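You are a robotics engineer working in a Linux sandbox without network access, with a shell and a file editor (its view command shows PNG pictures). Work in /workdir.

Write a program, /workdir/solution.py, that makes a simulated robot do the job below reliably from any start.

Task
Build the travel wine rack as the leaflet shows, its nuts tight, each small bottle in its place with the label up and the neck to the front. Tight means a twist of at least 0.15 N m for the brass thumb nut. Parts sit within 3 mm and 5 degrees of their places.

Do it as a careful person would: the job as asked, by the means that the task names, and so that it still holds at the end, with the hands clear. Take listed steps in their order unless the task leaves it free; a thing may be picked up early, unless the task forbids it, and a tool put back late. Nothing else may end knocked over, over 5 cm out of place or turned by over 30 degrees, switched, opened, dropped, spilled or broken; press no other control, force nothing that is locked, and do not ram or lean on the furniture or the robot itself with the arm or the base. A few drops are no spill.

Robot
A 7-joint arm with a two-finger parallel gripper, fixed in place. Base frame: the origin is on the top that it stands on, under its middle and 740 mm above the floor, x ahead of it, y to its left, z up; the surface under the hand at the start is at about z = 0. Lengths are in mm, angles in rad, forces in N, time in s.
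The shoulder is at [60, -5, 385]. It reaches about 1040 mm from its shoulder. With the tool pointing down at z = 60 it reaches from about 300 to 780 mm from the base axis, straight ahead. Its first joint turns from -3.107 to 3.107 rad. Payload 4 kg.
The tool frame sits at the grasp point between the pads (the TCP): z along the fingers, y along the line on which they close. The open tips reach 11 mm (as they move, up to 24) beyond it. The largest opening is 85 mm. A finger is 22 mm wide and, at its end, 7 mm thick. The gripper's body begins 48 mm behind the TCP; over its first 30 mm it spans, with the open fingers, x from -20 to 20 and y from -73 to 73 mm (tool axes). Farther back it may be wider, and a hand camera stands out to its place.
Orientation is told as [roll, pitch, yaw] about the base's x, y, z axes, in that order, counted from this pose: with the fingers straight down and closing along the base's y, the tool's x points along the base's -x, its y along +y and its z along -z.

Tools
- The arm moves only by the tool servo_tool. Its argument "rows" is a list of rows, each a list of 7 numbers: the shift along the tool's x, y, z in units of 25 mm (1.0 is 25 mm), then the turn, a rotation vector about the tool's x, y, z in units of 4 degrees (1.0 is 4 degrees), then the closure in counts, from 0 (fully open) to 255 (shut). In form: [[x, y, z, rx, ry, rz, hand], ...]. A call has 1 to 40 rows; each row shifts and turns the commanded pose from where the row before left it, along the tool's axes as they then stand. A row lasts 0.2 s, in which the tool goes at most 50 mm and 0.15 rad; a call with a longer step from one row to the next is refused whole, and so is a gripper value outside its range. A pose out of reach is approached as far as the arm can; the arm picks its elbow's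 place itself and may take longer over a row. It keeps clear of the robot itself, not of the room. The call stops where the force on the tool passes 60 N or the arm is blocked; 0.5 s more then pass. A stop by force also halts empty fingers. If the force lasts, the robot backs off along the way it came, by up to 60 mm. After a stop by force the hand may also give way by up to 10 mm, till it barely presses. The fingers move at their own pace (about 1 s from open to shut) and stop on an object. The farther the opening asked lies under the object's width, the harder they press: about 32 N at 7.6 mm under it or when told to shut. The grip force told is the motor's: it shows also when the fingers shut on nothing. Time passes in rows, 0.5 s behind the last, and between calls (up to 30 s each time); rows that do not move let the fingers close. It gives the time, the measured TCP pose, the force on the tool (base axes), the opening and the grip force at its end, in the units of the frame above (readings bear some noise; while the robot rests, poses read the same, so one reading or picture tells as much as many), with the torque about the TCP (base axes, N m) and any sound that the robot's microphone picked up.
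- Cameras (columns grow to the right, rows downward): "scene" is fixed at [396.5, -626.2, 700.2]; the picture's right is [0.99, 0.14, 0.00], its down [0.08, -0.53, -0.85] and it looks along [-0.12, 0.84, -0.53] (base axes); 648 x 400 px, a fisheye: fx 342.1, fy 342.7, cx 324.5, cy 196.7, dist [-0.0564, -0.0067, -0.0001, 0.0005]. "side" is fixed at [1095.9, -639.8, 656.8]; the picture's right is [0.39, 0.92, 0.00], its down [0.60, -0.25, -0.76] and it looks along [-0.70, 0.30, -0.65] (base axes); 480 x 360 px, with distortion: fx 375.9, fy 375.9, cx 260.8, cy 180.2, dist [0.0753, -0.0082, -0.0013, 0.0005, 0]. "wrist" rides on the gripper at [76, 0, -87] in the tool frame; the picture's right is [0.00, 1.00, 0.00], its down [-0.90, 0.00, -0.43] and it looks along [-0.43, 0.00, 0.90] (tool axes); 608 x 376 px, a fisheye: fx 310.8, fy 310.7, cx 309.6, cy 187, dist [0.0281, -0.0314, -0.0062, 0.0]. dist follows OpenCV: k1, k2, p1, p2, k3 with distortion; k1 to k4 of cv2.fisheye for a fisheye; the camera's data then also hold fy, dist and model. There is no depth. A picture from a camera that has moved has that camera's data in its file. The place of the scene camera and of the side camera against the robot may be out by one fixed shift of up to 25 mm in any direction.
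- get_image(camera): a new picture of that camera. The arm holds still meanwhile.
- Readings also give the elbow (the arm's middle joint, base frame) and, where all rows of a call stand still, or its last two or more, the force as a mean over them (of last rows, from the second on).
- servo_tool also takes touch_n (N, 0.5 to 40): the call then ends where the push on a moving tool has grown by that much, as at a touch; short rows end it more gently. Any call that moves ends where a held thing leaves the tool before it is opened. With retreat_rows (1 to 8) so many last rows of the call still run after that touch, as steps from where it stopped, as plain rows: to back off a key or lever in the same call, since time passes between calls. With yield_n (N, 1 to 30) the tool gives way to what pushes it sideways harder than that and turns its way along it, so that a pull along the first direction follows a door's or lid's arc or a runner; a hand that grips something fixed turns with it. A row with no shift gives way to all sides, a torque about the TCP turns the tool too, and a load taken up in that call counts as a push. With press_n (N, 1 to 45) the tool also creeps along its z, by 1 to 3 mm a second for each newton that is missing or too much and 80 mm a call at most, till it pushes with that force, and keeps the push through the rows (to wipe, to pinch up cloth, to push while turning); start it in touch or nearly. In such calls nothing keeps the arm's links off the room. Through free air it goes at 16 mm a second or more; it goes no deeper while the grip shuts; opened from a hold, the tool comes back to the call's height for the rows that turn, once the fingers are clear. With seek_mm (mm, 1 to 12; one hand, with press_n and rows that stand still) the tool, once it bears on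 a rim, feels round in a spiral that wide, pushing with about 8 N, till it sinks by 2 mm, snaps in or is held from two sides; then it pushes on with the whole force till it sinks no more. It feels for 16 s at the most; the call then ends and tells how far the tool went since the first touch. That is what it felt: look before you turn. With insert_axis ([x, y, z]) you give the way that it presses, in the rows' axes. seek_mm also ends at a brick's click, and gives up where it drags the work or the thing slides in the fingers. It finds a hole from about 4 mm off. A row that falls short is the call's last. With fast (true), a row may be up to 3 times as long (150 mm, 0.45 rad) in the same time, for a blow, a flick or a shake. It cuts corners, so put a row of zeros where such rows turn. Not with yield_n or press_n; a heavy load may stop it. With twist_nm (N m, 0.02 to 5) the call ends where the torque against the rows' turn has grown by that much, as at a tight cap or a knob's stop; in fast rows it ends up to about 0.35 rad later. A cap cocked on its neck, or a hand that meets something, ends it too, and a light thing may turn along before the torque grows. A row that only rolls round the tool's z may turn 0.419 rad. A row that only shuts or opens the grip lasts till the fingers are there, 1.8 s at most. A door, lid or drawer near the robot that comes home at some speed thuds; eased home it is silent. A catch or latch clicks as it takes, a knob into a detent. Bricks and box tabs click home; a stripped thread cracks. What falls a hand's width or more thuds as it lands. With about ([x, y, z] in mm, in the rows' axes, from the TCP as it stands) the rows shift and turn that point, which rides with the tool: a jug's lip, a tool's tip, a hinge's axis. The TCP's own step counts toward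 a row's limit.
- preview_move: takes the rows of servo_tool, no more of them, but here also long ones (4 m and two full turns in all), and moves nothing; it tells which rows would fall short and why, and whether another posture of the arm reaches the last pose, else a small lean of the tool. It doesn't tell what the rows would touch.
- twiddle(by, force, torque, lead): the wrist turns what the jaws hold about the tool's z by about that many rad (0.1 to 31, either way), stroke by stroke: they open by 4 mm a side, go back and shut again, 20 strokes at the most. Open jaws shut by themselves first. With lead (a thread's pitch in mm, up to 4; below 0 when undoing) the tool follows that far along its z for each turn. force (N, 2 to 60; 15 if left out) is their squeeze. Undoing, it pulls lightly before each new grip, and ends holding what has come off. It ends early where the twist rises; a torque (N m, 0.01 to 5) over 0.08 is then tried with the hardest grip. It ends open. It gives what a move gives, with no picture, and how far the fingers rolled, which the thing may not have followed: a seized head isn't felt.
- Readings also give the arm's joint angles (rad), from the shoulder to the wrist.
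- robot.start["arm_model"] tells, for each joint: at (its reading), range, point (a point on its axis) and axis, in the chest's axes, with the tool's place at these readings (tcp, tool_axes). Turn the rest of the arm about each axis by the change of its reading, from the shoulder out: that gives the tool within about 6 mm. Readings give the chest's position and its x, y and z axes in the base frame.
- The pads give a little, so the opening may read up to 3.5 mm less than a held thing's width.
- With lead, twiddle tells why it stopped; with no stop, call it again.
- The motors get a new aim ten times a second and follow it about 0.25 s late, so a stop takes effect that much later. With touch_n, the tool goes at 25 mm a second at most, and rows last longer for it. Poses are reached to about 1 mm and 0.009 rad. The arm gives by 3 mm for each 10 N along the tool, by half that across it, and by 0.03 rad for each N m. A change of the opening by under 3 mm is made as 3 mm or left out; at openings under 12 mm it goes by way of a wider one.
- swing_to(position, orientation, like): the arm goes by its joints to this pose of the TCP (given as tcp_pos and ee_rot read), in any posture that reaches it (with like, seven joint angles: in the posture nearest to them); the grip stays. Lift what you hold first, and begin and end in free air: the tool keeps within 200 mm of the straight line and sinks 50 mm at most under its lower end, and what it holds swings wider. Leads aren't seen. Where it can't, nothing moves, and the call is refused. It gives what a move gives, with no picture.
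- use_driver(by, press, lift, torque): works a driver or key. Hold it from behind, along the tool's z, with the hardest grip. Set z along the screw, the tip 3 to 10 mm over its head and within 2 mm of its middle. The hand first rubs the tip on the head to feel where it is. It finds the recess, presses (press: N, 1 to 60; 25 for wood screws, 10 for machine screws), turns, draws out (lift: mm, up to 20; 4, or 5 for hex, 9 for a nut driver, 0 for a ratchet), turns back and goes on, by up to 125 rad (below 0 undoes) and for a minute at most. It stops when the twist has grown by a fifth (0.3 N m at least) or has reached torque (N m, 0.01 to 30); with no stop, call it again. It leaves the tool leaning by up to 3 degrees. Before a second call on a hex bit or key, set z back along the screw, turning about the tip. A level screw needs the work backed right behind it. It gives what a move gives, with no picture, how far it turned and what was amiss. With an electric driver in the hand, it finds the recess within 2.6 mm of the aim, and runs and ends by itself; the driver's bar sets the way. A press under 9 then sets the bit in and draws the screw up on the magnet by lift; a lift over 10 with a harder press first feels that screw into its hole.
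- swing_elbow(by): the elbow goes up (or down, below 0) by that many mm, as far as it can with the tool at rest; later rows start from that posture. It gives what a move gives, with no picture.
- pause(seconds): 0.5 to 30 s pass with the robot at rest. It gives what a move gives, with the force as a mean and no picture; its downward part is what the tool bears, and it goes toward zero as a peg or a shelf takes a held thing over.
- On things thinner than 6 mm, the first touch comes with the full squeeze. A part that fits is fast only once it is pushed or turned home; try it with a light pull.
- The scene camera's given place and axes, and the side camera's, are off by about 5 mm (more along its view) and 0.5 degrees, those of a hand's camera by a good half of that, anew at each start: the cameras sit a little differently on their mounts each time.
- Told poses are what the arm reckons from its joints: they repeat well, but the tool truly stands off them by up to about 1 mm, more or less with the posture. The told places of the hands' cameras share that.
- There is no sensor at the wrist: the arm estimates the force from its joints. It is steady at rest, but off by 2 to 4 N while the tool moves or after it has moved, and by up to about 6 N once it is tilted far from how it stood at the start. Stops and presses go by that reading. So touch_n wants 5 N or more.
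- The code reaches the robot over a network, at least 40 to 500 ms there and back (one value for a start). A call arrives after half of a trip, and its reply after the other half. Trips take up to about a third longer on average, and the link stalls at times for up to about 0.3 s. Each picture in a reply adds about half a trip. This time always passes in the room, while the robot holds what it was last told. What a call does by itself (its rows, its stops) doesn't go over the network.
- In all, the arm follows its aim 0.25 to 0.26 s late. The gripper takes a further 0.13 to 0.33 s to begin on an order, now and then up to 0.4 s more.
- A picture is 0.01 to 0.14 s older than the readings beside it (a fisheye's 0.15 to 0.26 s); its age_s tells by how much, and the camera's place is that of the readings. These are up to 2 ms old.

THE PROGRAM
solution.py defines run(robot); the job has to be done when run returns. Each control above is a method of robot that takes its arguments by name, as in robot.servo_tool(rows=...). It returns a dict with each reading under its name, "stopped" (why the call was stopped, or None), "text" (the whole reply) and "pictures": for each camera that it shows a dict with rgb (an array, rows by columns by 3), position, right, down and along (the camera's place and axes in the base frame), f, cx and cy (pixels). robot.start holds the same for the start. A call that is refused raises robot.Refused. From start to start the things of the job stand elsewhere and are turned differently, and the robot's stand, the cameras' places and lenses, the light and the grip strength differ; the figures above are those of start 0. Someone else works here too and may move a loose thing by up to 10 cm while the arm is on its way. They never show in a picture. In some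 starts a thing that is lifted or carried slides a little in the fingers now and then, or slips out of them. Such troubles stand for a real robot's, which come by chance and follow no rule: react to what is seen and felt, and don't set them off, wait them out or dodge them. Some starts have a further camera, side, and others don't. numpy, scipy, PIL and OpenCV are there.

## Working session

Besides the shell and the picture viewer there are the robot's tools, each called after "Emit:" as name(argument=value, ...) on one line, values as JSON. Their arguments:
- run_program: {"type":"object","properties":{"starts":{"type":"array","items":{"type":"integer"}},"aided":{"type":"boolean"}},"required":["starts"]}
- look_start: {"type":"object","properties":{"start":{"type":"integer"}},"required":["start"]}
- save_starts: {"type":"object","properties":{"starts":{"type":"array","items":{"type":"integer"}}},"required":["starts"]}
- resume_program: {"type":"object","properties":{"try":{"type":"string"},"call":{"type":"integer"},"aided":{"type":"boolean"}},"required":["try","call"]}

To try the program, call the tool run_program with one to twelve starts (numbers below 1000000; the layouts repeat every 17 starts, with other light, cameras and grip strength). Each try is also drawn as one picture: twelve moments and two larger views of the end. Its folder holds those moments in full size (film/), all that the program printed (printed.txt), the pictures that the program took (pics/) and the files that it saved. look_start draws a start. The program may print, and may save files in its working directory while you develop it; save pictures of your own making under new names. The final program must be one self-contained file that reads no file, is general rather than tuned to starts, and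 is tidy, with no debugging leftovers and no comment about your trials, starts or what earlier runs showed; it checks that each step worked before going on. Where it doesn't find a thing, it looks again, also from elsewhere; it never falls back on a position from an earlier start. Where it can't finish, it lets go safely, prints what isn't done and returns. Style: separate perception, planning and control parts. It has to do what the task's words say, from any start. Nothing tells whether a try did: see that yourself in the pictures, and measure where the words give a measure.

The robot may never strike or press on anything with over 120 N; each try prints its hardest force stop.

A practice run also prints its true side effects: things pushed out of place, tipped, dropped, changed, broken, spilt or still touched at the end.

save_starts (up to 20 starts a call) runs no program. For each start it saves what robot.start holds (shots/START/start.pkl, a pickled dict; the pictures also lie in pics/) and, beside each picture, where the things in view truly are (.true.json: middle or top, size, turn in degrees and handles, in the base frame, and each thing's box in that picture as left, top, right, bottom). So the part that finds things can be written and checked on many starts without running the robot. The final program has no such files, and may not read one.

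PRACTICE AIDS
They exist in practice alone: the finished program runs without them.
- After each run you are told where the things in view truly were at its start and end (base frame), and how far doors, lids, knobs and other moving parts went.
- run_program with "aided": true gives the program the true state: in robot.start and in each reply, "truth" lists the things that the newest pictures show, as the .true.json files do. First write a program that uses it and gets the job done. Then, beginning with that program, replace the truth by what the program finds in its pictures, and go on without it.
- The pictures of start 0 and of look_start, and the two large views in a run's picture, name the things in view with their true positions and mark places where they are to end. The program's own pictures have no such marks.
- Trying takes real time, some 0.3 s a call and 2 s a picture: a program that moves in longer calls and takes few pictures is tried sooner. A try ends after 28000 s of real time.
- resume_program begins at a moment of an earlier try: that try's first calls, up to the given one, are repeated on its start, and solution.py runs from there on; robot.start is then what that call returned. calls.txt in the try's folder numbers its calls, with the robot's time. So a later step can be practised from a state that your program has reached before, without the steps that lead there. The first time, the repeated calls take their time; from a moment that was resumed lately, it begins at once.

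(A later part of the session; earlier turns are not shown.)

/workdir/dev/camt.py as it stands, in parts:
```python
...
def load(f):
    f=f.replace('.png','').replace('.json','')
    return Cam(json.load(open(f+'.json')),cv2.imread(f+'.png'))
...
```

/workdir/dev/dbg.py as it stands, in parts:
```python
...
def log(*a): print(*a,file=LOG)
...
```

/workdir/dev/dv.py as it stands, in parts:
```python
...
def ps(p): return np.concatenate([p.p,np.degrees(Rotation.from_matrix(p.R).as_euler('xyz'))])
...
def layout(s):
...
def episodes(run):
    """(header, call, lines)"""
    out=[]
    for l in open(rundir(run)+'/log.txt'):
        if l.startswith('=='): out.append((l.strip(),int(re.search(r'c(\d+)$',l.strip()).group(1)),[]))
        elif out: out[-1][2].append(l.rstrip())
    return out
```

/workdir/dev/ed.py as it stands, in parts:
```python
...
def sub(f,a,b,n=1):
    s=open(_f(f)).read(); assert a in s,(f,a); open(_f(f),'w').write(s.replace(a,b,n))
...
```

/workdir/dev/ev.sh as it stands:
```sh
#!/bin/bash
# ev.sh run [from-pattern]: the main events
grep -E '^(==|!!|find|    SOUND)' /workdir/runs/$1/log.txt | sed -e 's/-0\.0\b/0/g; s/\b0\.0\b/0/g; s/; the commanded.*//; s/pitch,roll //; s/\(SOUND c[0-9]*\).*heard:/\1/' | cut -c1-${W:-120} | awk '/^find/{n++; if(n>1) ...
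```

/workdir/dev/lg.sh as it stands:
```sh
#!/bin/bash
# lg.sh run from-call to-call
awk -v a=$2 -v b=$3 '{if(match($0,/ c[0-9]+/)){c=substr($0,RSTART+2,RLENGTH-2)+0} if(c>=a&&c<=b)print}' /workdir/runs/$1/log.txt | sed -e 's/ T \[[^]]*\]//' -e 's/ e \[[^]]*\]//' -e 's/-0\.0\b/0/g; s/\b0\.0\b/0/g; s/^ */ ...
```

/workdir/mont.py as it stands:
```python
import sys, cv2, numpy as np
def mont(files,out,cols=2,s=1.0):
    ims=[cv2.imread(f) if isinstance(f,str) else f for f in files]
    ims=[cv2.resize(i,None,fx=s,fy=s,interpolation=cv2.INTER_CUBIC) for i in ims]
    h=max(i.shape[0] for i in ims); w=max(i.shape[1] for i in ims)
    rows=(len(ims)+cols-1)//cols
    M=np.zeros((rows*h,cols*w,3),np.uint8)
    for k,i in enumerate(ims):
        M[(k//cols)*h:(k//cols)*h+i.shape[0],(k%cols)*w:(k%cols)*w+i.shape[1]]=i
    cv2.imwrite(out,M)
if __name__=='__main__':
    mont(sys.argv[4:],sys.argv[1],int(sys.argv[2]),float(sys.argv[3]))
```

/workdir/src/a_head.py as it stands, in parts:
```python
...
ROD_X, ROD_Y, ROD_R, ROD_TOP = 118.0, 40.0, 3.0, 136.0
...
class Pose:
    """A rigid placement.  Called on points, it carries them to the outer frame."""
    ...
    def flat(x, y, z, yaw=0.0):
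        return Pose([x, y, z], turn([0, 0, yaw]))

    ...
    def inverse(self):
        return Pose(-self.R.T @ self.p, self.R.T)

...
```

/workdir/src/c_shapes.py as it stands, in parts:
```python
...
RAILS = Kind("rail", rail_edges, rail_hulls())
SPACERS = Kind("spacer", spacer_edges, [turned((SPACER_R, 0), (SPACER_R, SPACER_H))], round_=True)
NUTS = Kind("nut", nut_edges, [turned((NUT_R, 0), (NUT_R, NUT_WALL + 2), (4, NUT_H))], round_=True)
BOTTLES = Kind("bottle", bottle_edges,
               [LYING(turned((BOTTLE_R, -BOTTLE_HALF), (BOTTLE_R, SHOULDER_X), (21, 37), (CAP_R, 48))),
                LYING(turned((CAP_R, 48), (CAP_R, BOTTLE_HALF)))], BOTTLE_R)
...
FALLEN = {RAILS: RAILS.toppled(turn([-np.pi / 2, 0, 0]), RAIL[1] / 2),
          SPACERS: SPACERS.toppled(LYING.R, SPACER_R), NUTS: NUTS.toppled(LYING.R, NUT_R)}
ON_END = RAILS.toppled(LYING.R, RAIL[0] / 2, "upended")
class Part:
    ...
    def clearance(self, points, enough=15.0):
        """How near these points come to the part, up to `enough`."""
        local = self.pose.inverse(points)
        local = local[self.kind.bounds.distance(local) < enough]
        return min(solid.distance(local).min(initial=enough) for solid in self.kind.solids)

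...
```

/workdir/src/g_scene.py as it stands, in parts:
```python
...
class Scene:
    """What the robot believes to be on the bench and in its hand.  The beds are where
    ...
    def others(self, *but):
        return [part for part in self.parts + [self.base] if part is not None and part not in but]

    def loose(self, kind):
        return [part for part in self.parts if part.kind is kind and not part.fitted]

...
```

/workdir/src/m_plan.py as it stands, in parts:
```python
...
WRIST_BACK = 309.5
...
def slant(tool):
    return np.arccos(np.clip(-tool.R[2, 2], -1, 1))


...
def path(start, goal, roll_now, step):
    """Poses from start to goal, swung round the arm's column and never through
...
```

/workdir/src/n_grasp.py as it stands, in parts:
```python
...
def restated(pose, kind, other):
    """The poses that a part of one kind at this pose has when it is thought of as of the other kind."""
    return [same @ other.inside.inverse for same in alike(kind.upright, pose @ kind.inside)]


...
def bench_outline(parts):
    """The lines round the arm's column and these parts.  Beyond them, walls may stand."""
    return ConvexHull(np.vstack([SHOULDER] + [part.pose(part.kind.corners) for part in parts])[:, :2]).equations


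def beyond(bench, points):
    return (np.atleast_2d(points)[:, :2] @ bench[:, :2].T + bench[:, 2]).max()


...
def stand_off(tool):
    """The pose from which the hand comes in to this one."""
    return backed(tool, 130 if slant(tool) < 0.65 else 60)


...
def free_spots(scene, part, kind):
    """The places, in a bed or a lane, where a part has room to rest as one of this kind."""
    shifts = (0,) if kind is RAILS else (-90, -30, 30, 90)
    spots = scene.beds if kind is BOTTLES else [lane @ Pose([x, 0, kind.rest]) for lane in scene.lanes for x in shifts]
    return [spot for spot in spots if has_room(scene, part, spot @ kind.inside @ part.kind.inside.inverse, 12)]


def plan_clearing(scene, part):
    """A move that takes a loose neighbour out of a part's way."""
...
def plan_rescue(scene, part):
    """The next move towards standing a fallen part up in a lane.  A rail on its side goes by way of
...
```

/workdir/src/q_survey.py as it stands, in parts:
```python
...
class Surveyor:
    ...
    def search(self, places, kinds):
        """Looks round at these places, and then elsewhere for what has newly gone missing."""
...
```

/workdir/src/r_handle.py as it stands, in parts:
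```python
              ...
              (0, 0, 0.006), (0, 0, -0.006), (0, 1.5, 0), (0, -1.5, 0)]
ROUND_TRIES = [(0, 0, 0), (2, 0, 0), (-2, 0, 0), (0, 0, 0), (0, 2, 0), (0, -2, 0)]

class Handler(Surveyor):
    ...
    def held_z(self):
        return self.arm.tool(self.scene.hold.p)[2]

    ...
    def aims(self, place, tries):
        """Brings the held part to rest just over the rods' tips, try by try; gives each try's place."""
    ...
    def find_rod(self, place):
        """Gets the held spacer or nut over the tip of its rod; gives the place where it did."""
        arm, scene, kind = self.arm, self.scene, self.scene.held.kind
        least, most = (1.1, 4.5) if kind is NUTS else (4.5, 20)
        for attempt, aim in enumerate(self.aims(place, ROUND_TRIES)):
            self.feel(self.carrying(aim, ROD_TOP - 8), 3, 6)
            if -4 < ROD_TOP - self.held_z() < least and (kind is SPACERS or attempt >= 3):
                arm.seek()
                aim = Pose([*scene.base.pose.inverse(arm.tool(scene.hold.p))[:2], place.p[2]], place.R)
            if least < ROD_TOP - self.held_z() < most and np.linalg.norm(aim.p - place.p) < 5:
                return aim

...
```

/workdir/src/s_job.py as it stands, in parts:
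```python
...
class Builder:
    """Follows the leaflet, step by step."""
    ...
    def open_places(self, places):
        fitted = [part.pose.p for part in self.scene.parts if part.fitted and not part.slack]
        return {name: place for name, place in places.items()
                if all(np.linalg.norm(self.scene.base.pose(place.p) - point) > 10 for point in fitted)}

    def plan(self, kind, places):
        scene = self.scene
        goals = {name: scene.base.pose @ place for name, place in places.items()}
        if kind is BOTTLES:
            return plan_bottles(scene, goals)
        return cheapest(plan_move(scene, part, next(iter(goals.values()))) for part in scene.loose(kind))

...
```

```bash
cd /workdir; ls runs/034_start229 | head -30; dev/ev.sh 034_start229 | head -30; cat dev/h11.py; OMP_NUM_THREADS=1 python3 dev/h11.py 031 | tail -40
```

```text
calls.txt
ck1091.pkl
ck1123.pkl
ck1162.pkl
ck1193.pkl
ck1217.pkl
ck1269.pkl
ck1297.pkl
ck1324.pkl
film
film.png
log.txt
looks.txt
pics
printed.txt
solution.py
== TAKE fallen nut [515.4 -208.0 12.3 0 0.2 -64.7] to [369.5 -158.5 15.4 0 0 96.3] [-15.0 0] c1091
!! MISHAP c1097 the fingers met something beside the fallen nut
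find L2 [515 -208 12] missing  | fallen nut [516 -208 12 0 1 -66] q0.89
find L6 [516 -208 12] missing  | fallen nut [515 -208 12 0 3 -65] q0.86 (x2)
== TAKE fallen nut [515.5 -207.7 12.4 0 2.7 -65.1] to [369.5 -158.5 15.4 0 0 96.3] [-15.0 0] c1123
== TAKE fallen nut [650.5 -463.8 15.5 0 0 74.9] to [-137.0 -306.1 16.2 163.6 -90.0 40.5] [45.0 0] c1162
== TAKE nut [125.1 -416.3 5.0 0 0 92.7] to [118.0 40.0 128.0 0 0 180.0] [0 0] c1193
== TIGHTEN [488.7 -187.2 134.2] lean 0.00 20 c1217
== INSPECT c1256
== TAKE green bottle [-81.1 -283.0 29.5 0 0 -83.8] to [0 -37.0 140.5 0 0 -90.0] [0 0] c1269
== TAKE purple bottle [708.9 -274.0 29.5 0 0 -90.1] to [68.0 -37.0 140.5 0 0 -90.0] [0 0] c1297
== TAKE yellow bottle [634.7 -272.0 29.5 0 0 89.7] to [-68.0 -37.0 140.5 0 0 -90.0] [0 0] c1324
== INSPECT c1348
exec(open('/workdir/dev/dv.py').read())
# inspections of bottles: narrow against wide search
for d in sorted(sum([glob.glob('/workdir/runs/%s_*'%a) for a in sys.argv[1:]],[])):
    R=(int(d[-12:-9]),int(d[-3:])); cs=sorted(int(f[-8:-4]) for f in glob.glob(d+'/ck*.pkl'))
    for h,c,ls in episodes(R):
        bl=[l for l in ls if re.match(r'  L\d+  \w+ bottle',l)]
        if 'INSPECT' not in h or not bl: continue
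        k=int(bl[0].split()[0][1:]); vs=[L(R,i) for i in range(k-3,k+1)]
        sc=CK(R,max(x for x in cs if x<=c)); cols=[l.split()[1] for l in bl if l.split()[0]=='L%d'%k]
        pl={**bottle_places(LOWER_ROW,LOWER_Z),**bottle_places(UPPER_ROW,UPPER_Z)}
        for p in sc.parts:
            if p.colour in cols: p.pose=sc.base.pose@pl[p.colour]; p.fitted=True
        sc.find_base_again(vs); o=[]
        for p in sc.parts:
            if p.colour in cols:
                a=sc.fit(p,vs,[3,3,1.5,.1,.003,.02],[4,4,0,0,0,0]); b=sc.fit(p,vs,[8,3,1.5,.1,.003,.02],[14,4,0,0,0,0])
                ea,eb=ps(p.pose.inverse@a.pose),ps(p.pose.inverse@b.pose)
                o.append('%s %.1f/%.1f y%.1f r%.0f q%.2f/%.2f'%(p.colour[0],ea[0],eb[0],eb[1],eb[3],a.quality,b.quality))
        print(R,c,' | '.join(o),flush=True)
(31, 226) 337 r -0.9/-0.9 y0.0 r-1 q0.88/0.89 | b 0.7/0.7 y0.8 r0 q0.91/0.91 | w -0.8/-0.8 y0.4 r2 q0.85/0.84
(31, 226) 947 g 0.8/0.8 y0.4 r-1 q0.88/0.88 | y 0.9/0.9 y0.4 r-0 q0.84/0.84 | p -0.0/-0.0 y0.6 r0 q0.90/0.90
(31, 227) 278 r -1.1/-1.1 y-0.4 r-1 q0.89/0.89 | b 0.5/0.5 y0.1 r-0 q0.85/0.84 | w -0.4/-0.4 y-0.3 r-1 q0.81/0.81
(31, 228) 327 r 1.2/1.2 y-0.2 r-1 q0.86/0.86 | b 1.4/1.4 y0.0 r-0 q0.92/0.92 | w 1.2/1.2 y-0.3 r5 q0.90/0.90
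(31, 228) 374 r 1.4/1.4 y-0.1 r-1 q0.87/0.87 | b 1.5/1.5 y0.2 r-0 q0.92/0.92 | w 1.0/1.0 y0.0 r2 q0.85/0.85
(31, 229) 248 r -0.2/-0.2 y-0.3 r-0 q0.90/0.89 | b 0.4/0.4 y0.3 r0 q0.89/0.89 | w -2.0/-2.0 y0.2 r-1 q0.87/0.86
(31, 230) 249 r 1.1/1.1 y0.0 r1 q0.90/0.89 | b 0.8/0.8 y0.4 r0 q0.83/0.84 | w 1.0/1.0 y0.0 r1 q0.80/0.80
(31, 230) 832 g 0.7/0.7 y0.5 r0 q0.85/0.85 | y 0.6/0.6 y0.8 r1 q0.82/0.82 | p -0.0/-0.0 y0.8 r-0 q0.88/0.88
(31, 231) 252 r 0.1/0.1 y-0.2 r-2 q0.93/0.92 | b -0.2/-0.2 y0.4 r1 q0.89/0.89 | w 1.1/1.1 y0.2 r2 q0.81/0.81
(31, 231) 1386 g -1.2/-1.2 y-0.2 r-0 q0.86/0.85 | y -0.4/-0.4 y0.3 r0 q0.84/0.85 | p -0.9/-0.9 y0.1 r0 q0.86/0.86
(31, 232) 248 r 0.1/0.1 y-0.1 r-1 q0.91/0.91 | b 0.5/0.5 y0.4 r1 q0.89/0.89 | w -1.0/-1.0 y0.3 r-1 q0.88/0.88
(31, 232) 1106 g 0.7/0.7 y0.2 r-0 q0.87/0.87 | y -0.9/-0.9 y0.3 r0 q0.85/0.85 | p 0.6/0.5 y0.3 r-1 q0.85/0.85
(31, 233) 278 r 0.5/0.5 y-0.2 r-1 q0.89/0.89 | b 3.1/3.1 y0.0 r2 q0.86/0.86 | w -0.5/-0.5 y-0.3 r-1 q0.81/0.82
(31, 233) 324 r 0.4/0.4 y-0.3 r-2 q0.87/0.87 | b -0.3/-0.2 y-0.5 r-0 q0.89/0.89 | w -0.6/-0.6 y-0.6 r0 q0.80/0.81
(31, 233) 1024 g 0.3/0.3 y1.1 r1 q0.78/0.78 | p -0.9/-0.9 y1.1 r-1 q0.78/0.78 | y 1.0/1.0 y1.0 r-0 q0.87/0.87
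(31, 234) 308 r -0.1/-0.1 y-0.5 r-1 q0.92/0.92 | b 1.2/1.2 y0.4 r1 q0.92/0.92 | w 0.2/0.2 y0.1 r-1 q0.87/0.87
(31, 234) 931 g 1.7/6.7 y0.5 r-0 q0.72/0.87 | y 0.8/0.8 y0.2 r-2 q0.89/0.90 | p 0.0/0.1 y1.0 r1 q0.88/0.88
(31, 235) 337 r 1.6/1.6 y-0.6 r-2 q0.91/0.91 | b 0.5/0.5 y0.0 r1 q0.85/0.85 | w -0.3/-0.3 y-0.3 r1 q0.76/0.76
(31, 235) 938 g 1.0/1.0 y-0.4 r-0 q0.81/0.82 | y -0.3/-0.3 y-0.4 r-1 q0.84/0.84 | p -0.1/-0.1 y-0.4 r-1 q0.83/0.82
(31, 236) 327 r -0.5/-0.5 y-0.4 r0 q0.84/0.86 | b -0.6/-0.6 y-0.2 r1 q0.88/0.87 | w -0.1/-0.1 y-0.7 r-1 q0.85/0.85
(31, 236) 953 g 0.3/0.3 y-0.9 r-1 q0.77/0.78 | y -0.8/-0.8 y-1.0 r-1 q0.84/0.84 | p -0.9/-0.9 y-0.6 r-0 q0.80/0.80
(31, 237) 352 r -0.2/-0.2 y-0.7 r-1 q0.89/0.89 | b 0.2/0.1 y0.0 r0 q0.89/0.89 | w -3.6/-3.6 y-0.2 r-0 q0.85/0.85
(31, 237) 393 r -0.2/-0.2 y-0.9 r-2 q0.90/0.90 | b 0.1/0.1 y-0.0 r1 q0.89/0.89 | w -0.2/-0.2 y-0.4 r1 q0.82/0.82
(31, 237) 1047 y -1.2/-1.2 y0.2 r-0 q0.86/0.86 | g 0.1/0.1 y0.2 r-2 q0.84/0.83 | p -0.9/-0.9 y0.2 r-1 q0.84/0.84
```

```bash
cd /workdir && cat dev/dv.py | head -70; cat > /tmp/t1.py <<'E'
import pickle,glob,numpy as np
for d in ('031_start229','034_start229'):
  for f in sorted(glob.glob('/workdir/runs/%s/ck*.pkl'%d)):
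    x=pickle.load(open(f,'rb')); p,R=x['base']; print(f[-10:],p.round(1),round(np.degrees(np.arctan2(R[1,0],R[0,0])),2),x['steps'])
E
python3 /tmp/t1.py; dev/ev.sh 031_start229
```

```text
import sys,glob,json,time; sys.path.insert(0,'/workdir'); sys.path.insert(0,'/workdir/dev')
from mont import mont
for f in sorted(glob.glob('/workdir/src/[a-z]_*.py')): exec(compile(open(f).read(),f,'exec'))
np.set_printoptions(precision=2,suppress=True,linewidth=170)
M0=np.array([-1.04,-2.27,-2.11,-5.19e-3,.73e-3,2.37e-3])
CAMT=Pose([76,0,-87.],np.array([[0,1,0],[-.9026,0,-.4305],[-.4305,0,.9026]]).T)
def LV(f,mount=M0,opening=85.3):
    d=json.load(open(f.replace('.png','.json'))); d['rgb']=cv2.imread(f)[...,::-1]
    return View(d,told_camera(d)@CAMT.inverse,opening,CAMT.nudged(mount))
def V(run,n,**k): return LV(glob.glob(f'/workdir/runs/{run:03d}_*/pics/{n:03d}_wrist.png')[0],**k)
def rundir(run): return glob.glob(f'/workdir/runs/{run[0]:03d}_start{run[1]}' if isinstance(run,tuple) else f'/workdir/runs/{run:03d}_*')[0]
def looks(run): return [json.loads(l) for l in open(rundir(run)+'/looks.txt')]
def L(run,k,mount=None):
    """k-th look of a run"""
    l=looks(run)[k]; f=sorted(glob.glob(rundir(run)+'/pics/*_wrist.png'),key=lambda f:int(f.split('/')[-1].split('_')[0]))[k+1]
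    d=json.load(open(f.replace('.png','.json'))); d['rgb']=cv2.imread(f)[...,::-1]
    v=View(d,Pose(*l['tool']),l['opening'],mount or Pose(*l['mount'])); v.told=told_camera(d); return v
def draw(view,items,s=2,crop=None,mask=False):
    im=cv2.resize(view.rgb[...,::-1],None,fx=s,fy=s,interpolation=cv2.INTER_CUBIC)
    if mask: im[cv2.resize((~view.free).astype(np.uint8),None,fx=s,fy=s,interpolation=0)>0,2]//=3
    allp=[]
    for shape,pose in items:
        for e in shape(pose.inverse(view.camera.p)):
            P=(view.project(pose(e.points))+.5)*s-.5; allp.append(P)
            for u in P: cv2.circle(im,(int(round(u[0])),int(round(u[1]))),1 if s>2.5 else 0,(255,0,255),-1)
    if crop:
        c=np.concatenate(allp).mean(0); im=cv2.getRectSubPix(im,(crop,crop),(float(c[0]),float(c[1])))
    return im
def ps(p): return np.concatenate([p.p,np.degrees(Rotation.from_matrix(p.R).as_euler('xyz'))])
def bytag(shape,views,pose):
    """median edge offset in mm-ish per tag, outward positive"""
    o={}
    for v in views:
        p=Probes(v,shape(pose.inverse(v.camera.p)),pose,5.)
        if not p.count: continue
        off,s=p.peaks(2.5); sc=np.linalg.norm(pose(p.points)-v.camera.p,axis=1)/310
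        for t,a,b,c,d,j in zip(p.tags,off,s,p.outward,sc,p.slopes):
            if b>4: o.setdefault(str(t),[]).append(a*c*d if c else a/j[0] if abs(j[0])>.3 else np.nan)
    return {k:(round(float(np.nanmedian(v)),2),len(v)) for k,v in o.items()}

def layout(s):
    th={}
    for f in glob.glob(f'/workdir/shots/{s%17}/pics/*.true.json'):
        for t in json.load(open(f))['things']: th[(t['name'],tuple(t['centre']))]=t
    P=[]
    for t in th.values():
        n=t['name']; x,y,z=t['centre']; w=np.radians(t['yaw'])
        if 'base' in n: rack=Part(BASE,Pose.flat(x,y,0,w))
        elif 'bottle' in n: P.append(Part(BOTTLES,Pose.flat(x,y,29.5,w+np.pi/2),n.split()[1].split('-')[0]))
        elif 'rail' in n: P.append(Part(RAILS,Pose.flat(x,y,5,w)))
        elif 'spacer' in n: P.append(Part(SPACERS,Pose.flat(x,y,5,w)))
    S=[p for p in P if p.kind is SPACERS]
    for a in S:
        for b in S:
            d=b.pose.p-a.pose.p
            if 40<np.linalg.norm(d)<60 and d@a.pose.R[:,1]<0: P+=[Part(NUTS,b.pose.shifted(-50*k*a.pose.R[:,1])) for k in (1,2)]
    return rack,P

import pickle,re
KINDS={k.name:k for k in (BASE,ON_END,*STANDING,*FALLEN.values())}
def CK(run,c):
    d=pickle.load(open(rundir(run)+'/ck%04d.pkl'%c,'rb')); sc=Scene(); sc.base=Part(BASE,Pose(*d['base'])); sc.beds=[Pose(*p) for p in d['beds']]; sc.lanes=[Pose(*p) for p in d.get('lanes',[])]
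    for k,p,col,f,vs in d['parts']:
        sc.parts.append(Part(KINDS[k],Pose(*p),col)); sc.parts[-1].fitted,sc.parts[-1].slack=f if isinstance(f,tuple) else (f,False)
    sc.bench=d.get('bench')
    if sc.bench is None: sc.bench=bench_outline(sc.others()+[Part(BOTTLES,p) for p in sc.beds])
    return sc
def episodes(run):
    """(header, call, lines)"""
    out=[]
ck0073.pkl [ 365.5 -177.6    0. ] -20.51 6
ck0114.pkl [ 365.5 -177.6    0. ] -20.51 6
ck0164.pkl [ 365.7 -177.2    0. ] -20.53 5
ck0191.pkl [ 365.7 -177.2    0. ] -20.53 5
ck0222.pkl [ 365.7 -177.2    0. ] -20.53 5
ck0257.pkl [ 365.5 -177.3    0. ] -20.58 4
ck0281.pkl [ 365.5 -177.3    0. ] -20.58 4
ck0308.pkl [ 365.5 -177.3    0. ] -20.58 4
ck0335.pkl [ 365.5 -177.3    0. ] -20.58 4
ck0371.pkl [ 365.5 -177.3    0. ] -20.53 3
ck0408.pkl [ 365.5 -177.3    0. ] -20.53 3
ck0458.pkl [ 365.4 -177.3    0. ] -20.43 2
ck0488.pkl [ 365.4 -177.3    0. ] -20.43 2
ck0531.pkl [ 365.4 -177.3    0. ] -20.43 2
ck0556.pkl [ 365.4 -177.3    0. ] -20.43 2
ck0854.pkl [ 365.4 -177.3    0. ] -20.43 2
ck0871.pkl [ 365.4 -177.3    0. ] -20.43 2
ck0989.pkl [ 364.2 -178.9    0. ] -21.46 2
ck1023.pkl [ 364.4 -181.4    0. ] -21.41 2
ck1052.pkl [ 364.4 -181.4    0. ] -21.41 2
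ck1091.pkl [ 364.4 -181.4    0. ] -21.41 2
ck1106.pkl [ 364.8 -181.1    0. ] -21.45 2
ck1115.pkl [ 365.  -181.2    0. ] -21.42 2
ck1127.pkl [ 364.7 -181.3    0. ] -21.42 2
ck1136.pkl [ 364.6 -181.1    0. ] -21.38 2
ck1091.pkl [ 364.4 -181.4    0. ] -21.41 2
ck1123.pkl [ 364.4 -181.4    0. ] -21.41 2
ck1162.pkl [ 364.4 -181.4    0. ] -21.41 2
ck1193.pkl [ 364.4 -181.4    0. ] -21.41 2
ck1217.pkl [ 364.4 -181.4    0. ] -21.41 2
ck1269.pkl [ 364.6 -181.2    0. ] -21.39 1
ck1297.pkl [ 364.6 -181.2    0. ] -21.39 1
ck1324.pkl [ 364.6 -181.2    0. ] -21.39 1
== TAKE rail [40.6 -461.3 5.0 0 0 6.1] to [0 40.0 16.0 0 0 180.0] [0 0] c73
== TAKE rail [35.2 -420.6 5.0 0 0 2.7] to [0 -40.0 16.0 0 0 180.0] [0 0] c114
== INSPECT c151
== TAKE red bottle [-7.6 -272.5 29.5 0 0 96.1] to [-68.0 -37.0 58.5 0 0 -90.0] [-6.0 -3.0] c164
== TAKE blue bottle [66.5 -267.4 29.5 0 0 -83.9] to [68.0 -37.0 58.5 0 0 -90.0] [0 -9.0] c191
== TAKE white bottle [782.8 -271.5 29.5 0 0 89.8] to [0 -37.0 58.5 0 0 -90.0] [5.9 -9.0] c222
== INSPECT c248
== TAKE spacer [568.7 -252.2 5.0 0 0 150.0] to [-118.0 -40.0 46.0 0 0 165.0] [-4.0 0] c257
== TAKE spacer [568.7 -201.8 5.0 0 0 165.0] to [-118.0 40.0 46.0 0 0 165.0] [-4.0 0] c281
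== TAKE spacer [130.1 -239.1 5.0 0 0 105.0] to [118.0 -40.0 46.0 0 0 165.0] [-4.0 0] c308
== TAKE spacer [125.0 -189.0 5.0 0 0 105.0] to [118.0 40.0 46.0 0 0 165.0] [-12.0 0] c335
== INSPECT c361
== TAKE rail [680.6 -409.7 5.0 0 0 -0.2] to [0 40.0 98.0 0 0 180.0] [-6.0 0] c371
== TAKE rail [680.5 -463.9 5.0 0 0 -0.1] to [0 -40.0 98.0 0 0 180.0] [-12.0 0] c408
== INSPECT c446
== TAKE nut [567.8 -352.7 5.0 0 0 180.0] to [-118.0 -40.0 128.0 0 0 180.0] [0 0] c458
== TIGHTEN [240.8 -173.6 133.6] lean 0.00 20 c488
== TAKE nut [568.3 -302.2 5.0 0 0 165.0] to [-118.0 40.0 128.0 0 0 180.0] [-4.0 0] c531
== TIGHTEN [268.7 -98.7 133.3] lean 0.07 18 c556
== TAKE nut [140.4 -338.8 5.0 0 0 -180.0] to [118.0 -40.0 128.0 0 0 180.0] [0 0] c854
!! MISHAP c859 the nut is not where it was
find L171 [140 -339 5] missing  | 
== TAKE nut [110.3 -422.5 5.0 0 0 60.0] to [118.0 -40.0 128.0 0 0 180.0] [0 0] c871
    SOUND c989 thud
== TIGHTEN [459.3 -259.3 134.7] lean 0.00 20 c989
!! MISHAP c993 the nut is not where it was
== INSPECT c993
find L199 [459 -259 135] missing  | fallen nut [515 -208 11 0 3 -64] q0.83
find L203 [515 -208 11] missing  | fallen nut [515 -208 12 0 0 -65] q0.84 (x2)
== TAKE nut [135.3 -288.6 5.0 0 0 30.0] to [118.0 -40.0 128.0 0 0 180.0] [0 0] c1023
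== TIGHTEN [459.5 -261.7 134.3] lean 0.00 20 c1052
!! MISHAP c1091 no nut can be brought to its place
== INSPECT c1093
!! MISHAP c1106 no nut can be brought to its place
== INSPECT c1106
!! MISHAP c1115 no nut can be brought to its place
== INSPECT c1115
!! MISHAP c1127 no nut can be brought to its place
== INSPECT c1127
!! MISHAP c1136 no nut can be brought to its place
```

```bash
cd /workdir && dev/lg.sh 031_start229 871 995 | cut -c1-170 | head -120
```

```text
== TAKE nut [110.3 -422.5 5.0 0 0 60.0] to [118.0 -40.0 128.0 0 0 180.0] pitch,roll [0 0] c871
L175  nut [-0.1 0.2 0 0 0 0] q1.00 dome1.0 flank1.0 foot1.0
L176  nut [0.2 0.3 0 0 0 0] q1.00 dome1.0 flank1.0 foot1.0
>to c878 t1651 [110.3 -421.6 32.0] F [0.4 -0.8 -0.2] w 30.8 g0 el10 J [-0.02 -0.69] -0.64 
land3 c882 t1659 [110.0 -421.9 31.7] F [0.6 -0.5 -0.8] w 30.8 g0 el10 J [-0.02 -0.69] -0.65 
L177  nut [0.7 0.6 0.1 0 0 0] q0.91 dome1.0 flank0.6 foot1.0
grip0 c884 t1660 [110.0 -421.9 31.7] F [0.6 -0.5 -0.5] w 22.0 g41 el10 J [-0.02 -0.69] -0.65 
L178 HELD nut [0 -0.2 0.1 0 0 0] q1.00
L179 HELD nut [0 -0.4 0 0 0 0] q0.88
L179  base [0.2 0.2 0 0 0 0] q0.86 rod0.6 slab0.9 tip0.8
stub [0.1 -0.2 0]
>to c892 t1673 [462.5 -255.5 166.4] F [-0.1 -1.9 0.3] w 22.0 g41 el9 J [-0.01 0.19] 0.20 
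z 139.8
land4 c897 t1683 [462.9 -255.7 165.7] F [-0.1 0.4 -1.9] w 22.0 g41 el8 J [-0.01 0.19] 0.21 
>to c898 t1684 [463.0 -256.4 162.7] F [1.4 -0.9 -1.1] w 21.7 g41 el9 J [-0.01 0.19] 0.21 r 3: touch
z 136.1
L180 HELD nut [0 -0.4 0.4 0 0 0] q0.92
L180  base [0.3 0.1 0 0 0 0] q0.87 rod0.7 slab0.9 tip0.9
stub [0.1 -0.1 0]
>to c902 t1689 [461.2 -254.6 166.1] F [0.6 -0.7 2.1] w 21.7 g41 el8 J [-0.01 0.19] 0.21 
z 139.5
land1 c904 t1693 [460.9 -254.7 166.5] F [-0.3 -1.0 -0.6] w 21.3 g41 el8 J [-0.01 0.19] 0.21 
>to c905 t1694 [460.5 -254.2 162.7] F [1.2 -1.2 0.4] w 21.3 g41 el8 J [-0.01 0.19] 0.21 r 4: touch
z 136.1
L184  base [0.3 0.2 0 0 0 -0.1] q0.98 rod0.8 slab1.0 tip0.9
L185 HELD nut [0 -0.4 0.9 0 0 0] q1.00
L185  base [0.3 -0.1 0 0 0 0] q0.81 rod0.6 slab0.9 tip0.8
stub [0.1 0 0]
>to c925 t1730 [465.0 -255.7 167.2] F [1.5 -0.2 0.8] w 21.3 g41 el38 J [-0.18 0.05] 0.20 
z 140.6
land5 c932 t1744 [464.8 -256.4 167.1] F [-0.5 -1.9 -0.1] w 21.3 g41 el38 J [-0.18 0.06] 0.21 
>to c933 t1745 [465.1 -256.8 162.2] F [-1.2 0.1 0.5] w 20.9 g41 el37 J [-0.18 0.06] 0.21 r 5: touch
z 135.5
L186 HELD nut [0 -0.9 2.9 0 0 0] q0.67
L186  base [0.4 0.1 0 0 0 0] q0.86 rod0.7 slab0.9 tip0.7
stub [0.3 -0.2 0]
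>to c937 t1750 [462.0 -256.2 163.5] F [0.9 -1.1 0.5] w 20.9 g41 el37 J [-0.18 0.07] 0.21 
z 139.6
land5 c943 t1762 [462.8 -256.1 163.4] F [0.7 -0.3 0.3] w 20.9 g41 el36 J [-0.17 0.06] 0.21 
>to c944 t1763 [463.6 -256.6 161.3] F [-1.3 -0.6 1.2] w 20.9 g40 el36 J [-0.17 0.06] 0.21 r 4: touch
z 137.4
servo_tool  c945 t1780 [463.1 -256.4 159.6] F [10.5 1.1 8.6] w 20.5 g41 el35 J [-0.16 0.08] 0.22 
L187 HELD nut [0 0.3 -1.1 0 0 0] q0.79
L187  base [-1.0 -3.7 0 0 0 0] q0.89 rod0.8 slab1.0 tip0.6
L191  base [-0.8 -2.1 0 0 0 -0.9] q0.98 rod0.8 slab1.0 tip0.9
L192 HELD nut [0 0.3 -1.1 0 0 0] q0.83
L192  base [0.1 -0.1 0 0 0 0] q0.81 rod0.7 slab0.9 tip0.6
stub [-0.4 -0.2 0]
>to c966 t1819 [458.1 -261.3 163.3] F [0.4 -0.8 0] w 20.9 g40 el3 J [0.05 0.24] 0.20 
z 139.4
land5 c973 t1833 [458.4 -260.9 163.5] F [1.3 -1.5 0.1] w 20.9 g41 el3 J [0.05 0.24] 0.20 
>to c974 t1835 [460.0 -260.3 161.5] F [0.8 -0.3 -0.7] w 20.9 g42 el2 J [0.05 0.24] 0.20 r 4: touch
z 137.6
servo_tool  c975 t1852 [458.7 -261.3 159.7] F [-2.1 -2.6 8.9] w 20.5 g41 el2 J [0.05 0.26] 0.22 
L193 HELD nut [0 0.1 -3.1 0 0 0] q0.97
L193  base [1.1 -1.9 0 0 0 0] q0.80 rod0.7 slab0.9 tip0.6
stub [0.4 1.8 0]
>to c979 t1857 [460.3 -257.8 161.9] F [0.5 -1.4 1.0] w 20.5 g41 el4 J [0.05 0.24] 0.19 
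z 134.8
land5 c986 t1870 [460.4 -258.7 167.0] F [-0.4 -1.3 -0.4] w 20.5 g40 el4 J [0.05 0.24] 0.20 
>to c987 t1872 [460.5 -259.2 161.8] F [-0.5 -2.6 2.6] w 20.5 g41 el4 J [0.05 0.24] 0.20 r 4: touch
z 134.7
grip31 c988 t1873 [460.5 -259.1 161.8] F [-0.5 -2.5 2.4] w 31.5 g0 el4 J [0.05 0.24] 0.20 
SOUND c989 thud
== TIGHTEN [459.3 -259.3 134.7] lean 0.00 20 c989
L194  nut [-1.1 -2.7 0 0 0 0] q0.42 dome0.5 flank0.5 foot0.2
!! MISHAP c993 the nut is not where it was
== INSPECT c993
L198  base [1.0 -2.3 0 0 0 0.1] q0.98 rod0.9 slab1.0 tip1.0
L198  nut [-4.0 5.2 0.7 0 0 0] q0.30 dome0.4 flank0.2 foot0.3
```

```bash
cd /workdir && sed -n 70,100p dev/dv.py; cat > /tmp/t2.py <<'E'
exec(open('/workdir/dev/dv.py').read())
from collections import Counter
C=Counter()
for d in sorted(glob.glob('/workdir/runs/0[123]*_*')):
    R=(int(d.split('/')[-1][:3]),int(d.split('start')[-1]))
    if R[0]<18 or not os.path.exists(d+'/log.txt'): continue
    for h,c,ls in episodes(R):
        if 'TAKE nut' in h and ' 128.0 ' in h:
            n=sum('stub' in l for l in ls); C[n]+=1
            w=[re.search(r' w (\S+)',l).group(1) for l in ls if 'grip0' in l]
            if n>1: print(R,c,n,w,[l.split()[1] for l in ls if l.strip().startswith('z ')][1::2],[l[:60] for l in ls if 'MISHAP' in l or 'SOUND' in l][:2],sum('servo_tool' in l for l in ls))
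print(C)
E
OMP_NUM_THREADS=1 python3 -c "import os;exec(open('/tmp/t2.py').read())"
```

```text
    out=[]
    for l in open(rundir(run)+'/log.txt'):
        if l.startswith('=='): out.append((l.strip(),int(re.search(r'c(\d+)$',l.strip()).group(1)),[]))
        elif out: out[-1][2].append(l.rstrip())
    return out
(27, 204) 645 4 ['21.1'] ['136.0', '135.4', '135.2', '132.3'] [] 0
(29, 221) 719 2 ['21.1'] ['136.2', '134.2'] [] 0
(30, 214) 510 2 ['21.2'] ['135.2'] ['!! MISHAP c544 injected release'] 0
(31, 229) 871 6 ['22.0'] ['136.1', '136.1', '135.5', '137.4', '137.6', '134.7'] ['    SOUND c989  [[1.0, 0.0, 0.0], [0.0, 1.0, 0.0], [0.0, 0.0'] 2
(31, 234) 530 2 ['21.3'] ['135.4', '133.6'] [] 0
(32, 227) 581 2 ['20.9'] ['135.3', '134.2'] [] 0
Counter({1: 194, 0: 38, 2: 4, 4: 1, 6: 1})
```

```bash
cd /workdir && : > dev/resume && cat > /tmp/e.py <<'E'
exec(open('/workdir/dev/ed.py').read())
sub('r_handle','''ROUND_TRIES = [(0, 0, 0), (2, 0, 0), (-2, 0, 0), (0, 0, 0), (0, 2, 0), (0, -2, 0)]''','''NUT_TRIES = [(0, 0, 0), (2, 0, 0), (-2, 0, 0), (0, 0, 0)]
SPACER_TRIES = NUT_TRIES + [(0, 2, 0), (0, -2, 0)]''')
sub('r_handle','''        least, most = (1.1, 4.5) if kind is NUTS else (4.5, 20)
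        for attempt, aim in enumerate(self.aims(place, ROUND_TRIES)):''','''        least, most, tries = (1.1, 4.5, NUT_TRIES) if kind is NUTS else (4.5, 20, SPACER_TRIES)
        for aim in self.aims(place, tries):''')
sub('r_handle','''            if -4 < ROD_TOP - self.held_z() < least and (kind is SPACERS or attempt >= 3):''','''            if kind is SPACERS and -4 < ROD_TOP - self.held_z() < least:''')
E
cat dev/ed.py; python3 /tmp/e.py
cat > dev/plan4.py <<'E'
exec(open('/workdir/dev/dv.py').read())
# Monte Carlo of fallen rails
Arm=lambda r:None
def deg(t): return '%.0f/w%.0f'%(np.degrees(slant(t)),beyond(sc.bench,stand_off(t)([0,0,-WRIST_BACK])))
for s in ([int(a) for a in sys.argv[1:]] or range(17)):
    rng=np.random.default_rng(s)
    sc=Scene(); sc.base,sc.parts=layout(s); sc.beds=[b.pose for b in sc.loose(BOTTLES)]; sc.lanes=[b.pose for b in sc.loose(RAILS)]; sc.bench=bench_outline(sc.others())
    b=Builder(None); b.scene=sc
    for name,kind,places in b.steps[:4]:
        while b.open_places(places):
            m=b.plan(kind,b.open_places(places))
            if kind is RAILS and len(sc.loose(RAILS))==1:
                p=m.part; keep={q:q.pose for q in sc.parts}
                for side in (0,np.pi):
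                    p.kind=FALLEN[RAILS]
                    p.pose=Pose([*keep[p].p[:2],13],keep[p].R)@Pose.flat(rng.normal(0,3),rng.normal(0,4),0,side+rng.normal(0,.02))
                    t=time.time(); o=[]
                    for _ in range(6):
                        r=plan_rescue(sc,p)
                        if r:
                            o.append('%s > %s %s |'%(deg(r.start@r.grasp.tool),r.goal.p.round(),deg(r.goal@r.grasp.tool))); p.pose=r.goal
                            for k in (RAILS,ON_END):
                                st=[q for q in restated(p.pose,p.kind,k) if q.R[2,2]>.99]
                                if st: p.kind,p.pose=k,st[0]; break
                            if p.kind is RAILS: break
                            continue
                        o.append('NONE'); break
                    print(s,ps(keep[p])[[0,1,5]].round(),'%.0fs'%(time.time()-t),*o,flush=True)
                    for q in keep: q.pose=keep[q]
                p.kind=kind
            pl=sc.base.pose.inverse@m.goal; m.part.pose=m.goal; m.part.fitted=pl.p[2]>40 or kind is not BOTTLES; m.part.slack=False
E
(OMP_NUM_THREADS=1 timeout 560 python3 dev/plan4.py 0 1 2 3 4 5 6 7 8 > /tmp/p4a.txt 2>&1 &) ; OMP_NUM_THREADS=1 timeout 560 python3 dev/plan4.py 9 10 11 12 13 14 15 16 > /tmp/p4b.txt 2>&1; sleep 5; cat /tmp/p4a.txt /tmp/p4b.txt
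```

```text
def _f(f): return '/workdir/src/'+f+('' if f.endswith('.py') else '.py')
def sub(f,a,b,n=1):
    s=open(_f(f)).read(); assert a in s,(f,a); open(_f(f),'w').write(s.replace(a,b,n))
def between(f,a,b,new):
    s=open(_f(f)).read(); i=s.index(a); j=s.index(b,i) if b else len(s); open(_f(f),'w').write(s[:i]+new+s[j:])
0 [ 681. -463.    0.] 4s 30/w-11 > [ 131. -476.  135.] 60/w-178 | 45/w-79 > [ 681. -409.   20.] 45/w-71 |
0 [ 681. -463.    0.] 4s 33/w-11 > [ 591. -409.  135.] 57/w-73 | 42/w-23 > [ 681. -409.   20.] 48/w-70 |
1 [ 731. -463.    0.] 4s 42/w-15 > [ 641. -463.  135.] 48/w-39 | 42/w-15 > [ 731. -409.   20.] 48/w-68 |
1 [ 731. -463.    0.] 4s 33/w-15 > [ 641. -409.  135.] 57/w-70 | 42/w-20 > [ 731. -409.   20.] 48/w-68 |
2 [ 681. -463.    0.] 4s 30/w-14 > [ 104. -474.  135.] 60/w-164 | 45/w-82 > [ 681. -409.   20.] 45/w-70 |
2 [ 681. -463.    0.] 4s 33/w-17 > [ 651. -409.  135.] 57/w-71 | 42/w-18 > [ 681. -409.   20.] 48/w-69 |
3 [ 782. -458.    0.] 9s 27/w-5 > [ 783. -404.   13.] 27/w-71 | 48/w-73 > [ 692. -458.  135.] 42/w-63 | 42/w-20 > [ 783. -404.   20.] 48/w-73 |
3 [ 782. -458.    0.] 3s 33/w-17 > [ 693. -404.  135.] 57/w-75 | 42/w-16 > [ 783. -404.   20.] 48/w-73 |
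4 [ 286. -294.   48.] 5s NONE
4 [ 286. -294.   48.] 5s NONE
5 [ 781. -463.    0.] 4s 42/w-12 > [ 691. -463.  135.] 48/w-36 | 42/w-18 > [ 781. -409.   20.] 48/w-70 |
5 [ 781. -463.    0.] 4s 33/w-21 > [ 691. -409.  135.] 57/w-74 | 42/w-17 > [ 781. -409.   20.] 48/w-70 |
6 [ 731. -463.    0.] 4s 42/w-36 > [ 641. -463.  135.] 48/w-43 | 45/w-21 > [ 731. -463.   20.] 45/w-20 |
6 [ 731. -463.    0.] 4s 33/w-15 > [ 701. -409.  135.] 57/w-75 | 42/w-10 > [ 731. -409.   20.] 48/w-72 |
7 [ 781. -463.    0.] 4s 42/w-15 > [ 691. -463.  135.] 48/w-36 | 42/w-15 > [ 781. -409.   20.] 48/w-67 |
7 [ 781. -463.    0.] 4s 33/w-18 > [ 691. -409.  135.] 57/w-70 | 42/w-17 > [ 781. -409.   20.] 48/w-67 |
8 [ 681. -463.    0.] 4s 30/w-12 > [ 132. -452.  135.] 60/w-164 | 45/w-82 > [ 681. -409.   20.] 45/w-68 |
8 [ 681. -463.    0.] 4s 33/w-4 > [ 591. -409.  135.] 57/w-69 | 42/w-23 > [ 681. -409.   20.] 48/w-67 |
9 [ 681. -463.    0.] 4s 30/w-22 > [  63. -473.  135.] 60/w-167 | 45/w-20 > [ 681. -409.   20.] 45/w-71 |
9 [ 681. -463.    0.] 4s 33/w-22 > [ 591. -409.  135.] 57/w-73 | 42/w-23 > [ 681. -409.   20.] 48/w-70 |
10 [ 631. -463.    0.] 4s 30/w-12 > [  94. -453.  135.] 60/w-173 | 48/w-72 > [ 631. -463.   20.] 42/w-12 |
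10 [ 631. -463.    0.] 4s 42/w-11 > [  94. -453.  135.] 48/w-65 | 60/w-177 > [ 631. -463.   20.] 30/w-11 |
11 [ 631. -463.    0.] 4s 30/w-7 > [  31. -463.  135.] 60/w-178 | 45/w-20 > [ 631. -409.   20.] 45/w-62 |
11 [ 631. -463.    0.] 9s 9/w-7 > [ 631. -409.   13.] 9/w-62 | 42/w-62 > [  31. -463.  135.] 48/w-155 | 45/w-20 > [ 631. -409.   20.] 45/w-62 |
12 [ 731. -463.    0.] 14s 15/w-10 > [ 101. -409.   13.] 15/w-62 | 9/w-24 > [ 731. -409.   13.] 9/w-62 | 36/w-62 > [ 641. -409.  135.] 54/w-62 | 42/w-20 > [ 731. -409.   20.] 48/w-62 |
12 [ 731. -463.    0.] 3s 36/w-20 > [ 641. -409.  135.] 54/w-62 | 42/w-20 > [ 731. -409.   20.] 48/w-62 |
13 [ 731. -413.    0.] 4s NONE
13 [ 731. -413.    0.] 4s NONE
14 [ 781. -463.    0.] 4s 42/w-19 > [ 691. -463.  135.] 48/w-48 | 42/w-19 > [ 781. -409.   20.] 48/w-71 |
14 [ 781. -463.    0.] 4s 33/w-9 > [ 691. -409.  135.] 57/w-74 | 42/w-29 > [ 781. -409.   20.] 48/w-71 |
15 [ 781. -463.    0.] 10s 27/w-4 > [ 781. -409.   13.] 27/w-64 | 42/w-64 > [ 691. -463.  135.] 48/w-36 | 42/w-10 > [ 781. -409.   20.] 48/w-64 |
15 [ 781. -463.    0.] 4s 33/w-8 > [ 691. -409.  135.] 57/w-65 | 42/w-17 > [ 781. -409.   20.] 48/w-64 |
16 [ 731. -463.    0.] 4s 30/w-14 > [ 137. -474.  135.] 60/w-192 | 45/w-21 > [ 731. -409.   20.] 45/w-72 |
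16 [ 731. -463.    0.] 4s 33/w-25 > [ 641. -409.  135.] 57/w-74 | 42/w-20 > [ 731. -409.   20.] 48/w-71 |
```

```bash
cd /workdir && cat > /tmp/t3.py <<'E'
src=open('/workdir/dev/plan4.py').read().replace("o.append('NONE'); break","""o.append('NONE'); print([(str(q),round(q.clearance(p.pose(p.kind.skin),60))) for q in sc.others(p) if q.clearance(p.pose(p.kind.skin),60)<60],'lanes',[ps(l)[[0,1,5]].round().tolist() for l in sc.lanes],'free',len(free_spots(sc,p,RAILS)),'base',ps(sc.base.pose),'clear',plan_clearing(sc,p)); break""")
exec(src)
E
OMP_NUM_THREADS=1 python3 /tmp/t3.py 4 13; python3 -c "
import sys; sys.path.insert(0,'/workdir/dev')
import cv2,numpy as np,glob
a=[cv2.imread(sorted(glob.glob('/workdir/shots/%d/pics/*scene.png'%s))[0]) for s in (4,13)]
cv2.imwrite('/workdir/v/m.png',np.hstack(a))"
```

```text
[('green bottle', 29), ('nut', 26)] lanes [[286.0, -294.0, 48.0], [326.0, -331.0, 48.0], [735.0, 157.0, 45.0], [774.0, 119.0, 45.0]] free 4 base [353. 113.   0.   0.   0.  45.] clear <__main__.Move object at 0x7f1b2e1e8d50>
4 [ 286. -294.   48.] 5s NONE
[('green bottle', 31), ('nut', 36)] lanes [[286.0, -294.0, 48.0], [326.0, -331.0, 48.0], [735.0, 157.0, 45.0], [774.0, 119.0, 45.0]] free 4 base [353. 113.   0.   0.   0.  45.] clear <__main__.Move object at 0x7f1b2e1e8b50>
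4 [ 286. -294.   48.] 5s NONE
[] lanes [[107.0, -371.0, 3.0], [110.0, -425.0, 3.0], [731.0, -359.0, 0.0], [731.0, -413.0, 0.0]] free 4 base [ 376. -167.    0.    0.    0.   83.] clear None
13 [ 731. -413.    0.] 5s NONE
[] lanes [[107.0, -371.0, 3.0], [110.0, -425.0, 3.0], [731.0, -359.0, 0.0], [731.0, -413.0, 0.0]] free 4 base [ 376. -167.    0.    0.    0.   83.] clear None
13 [ 731. -413.    0.] 5s NONE
```

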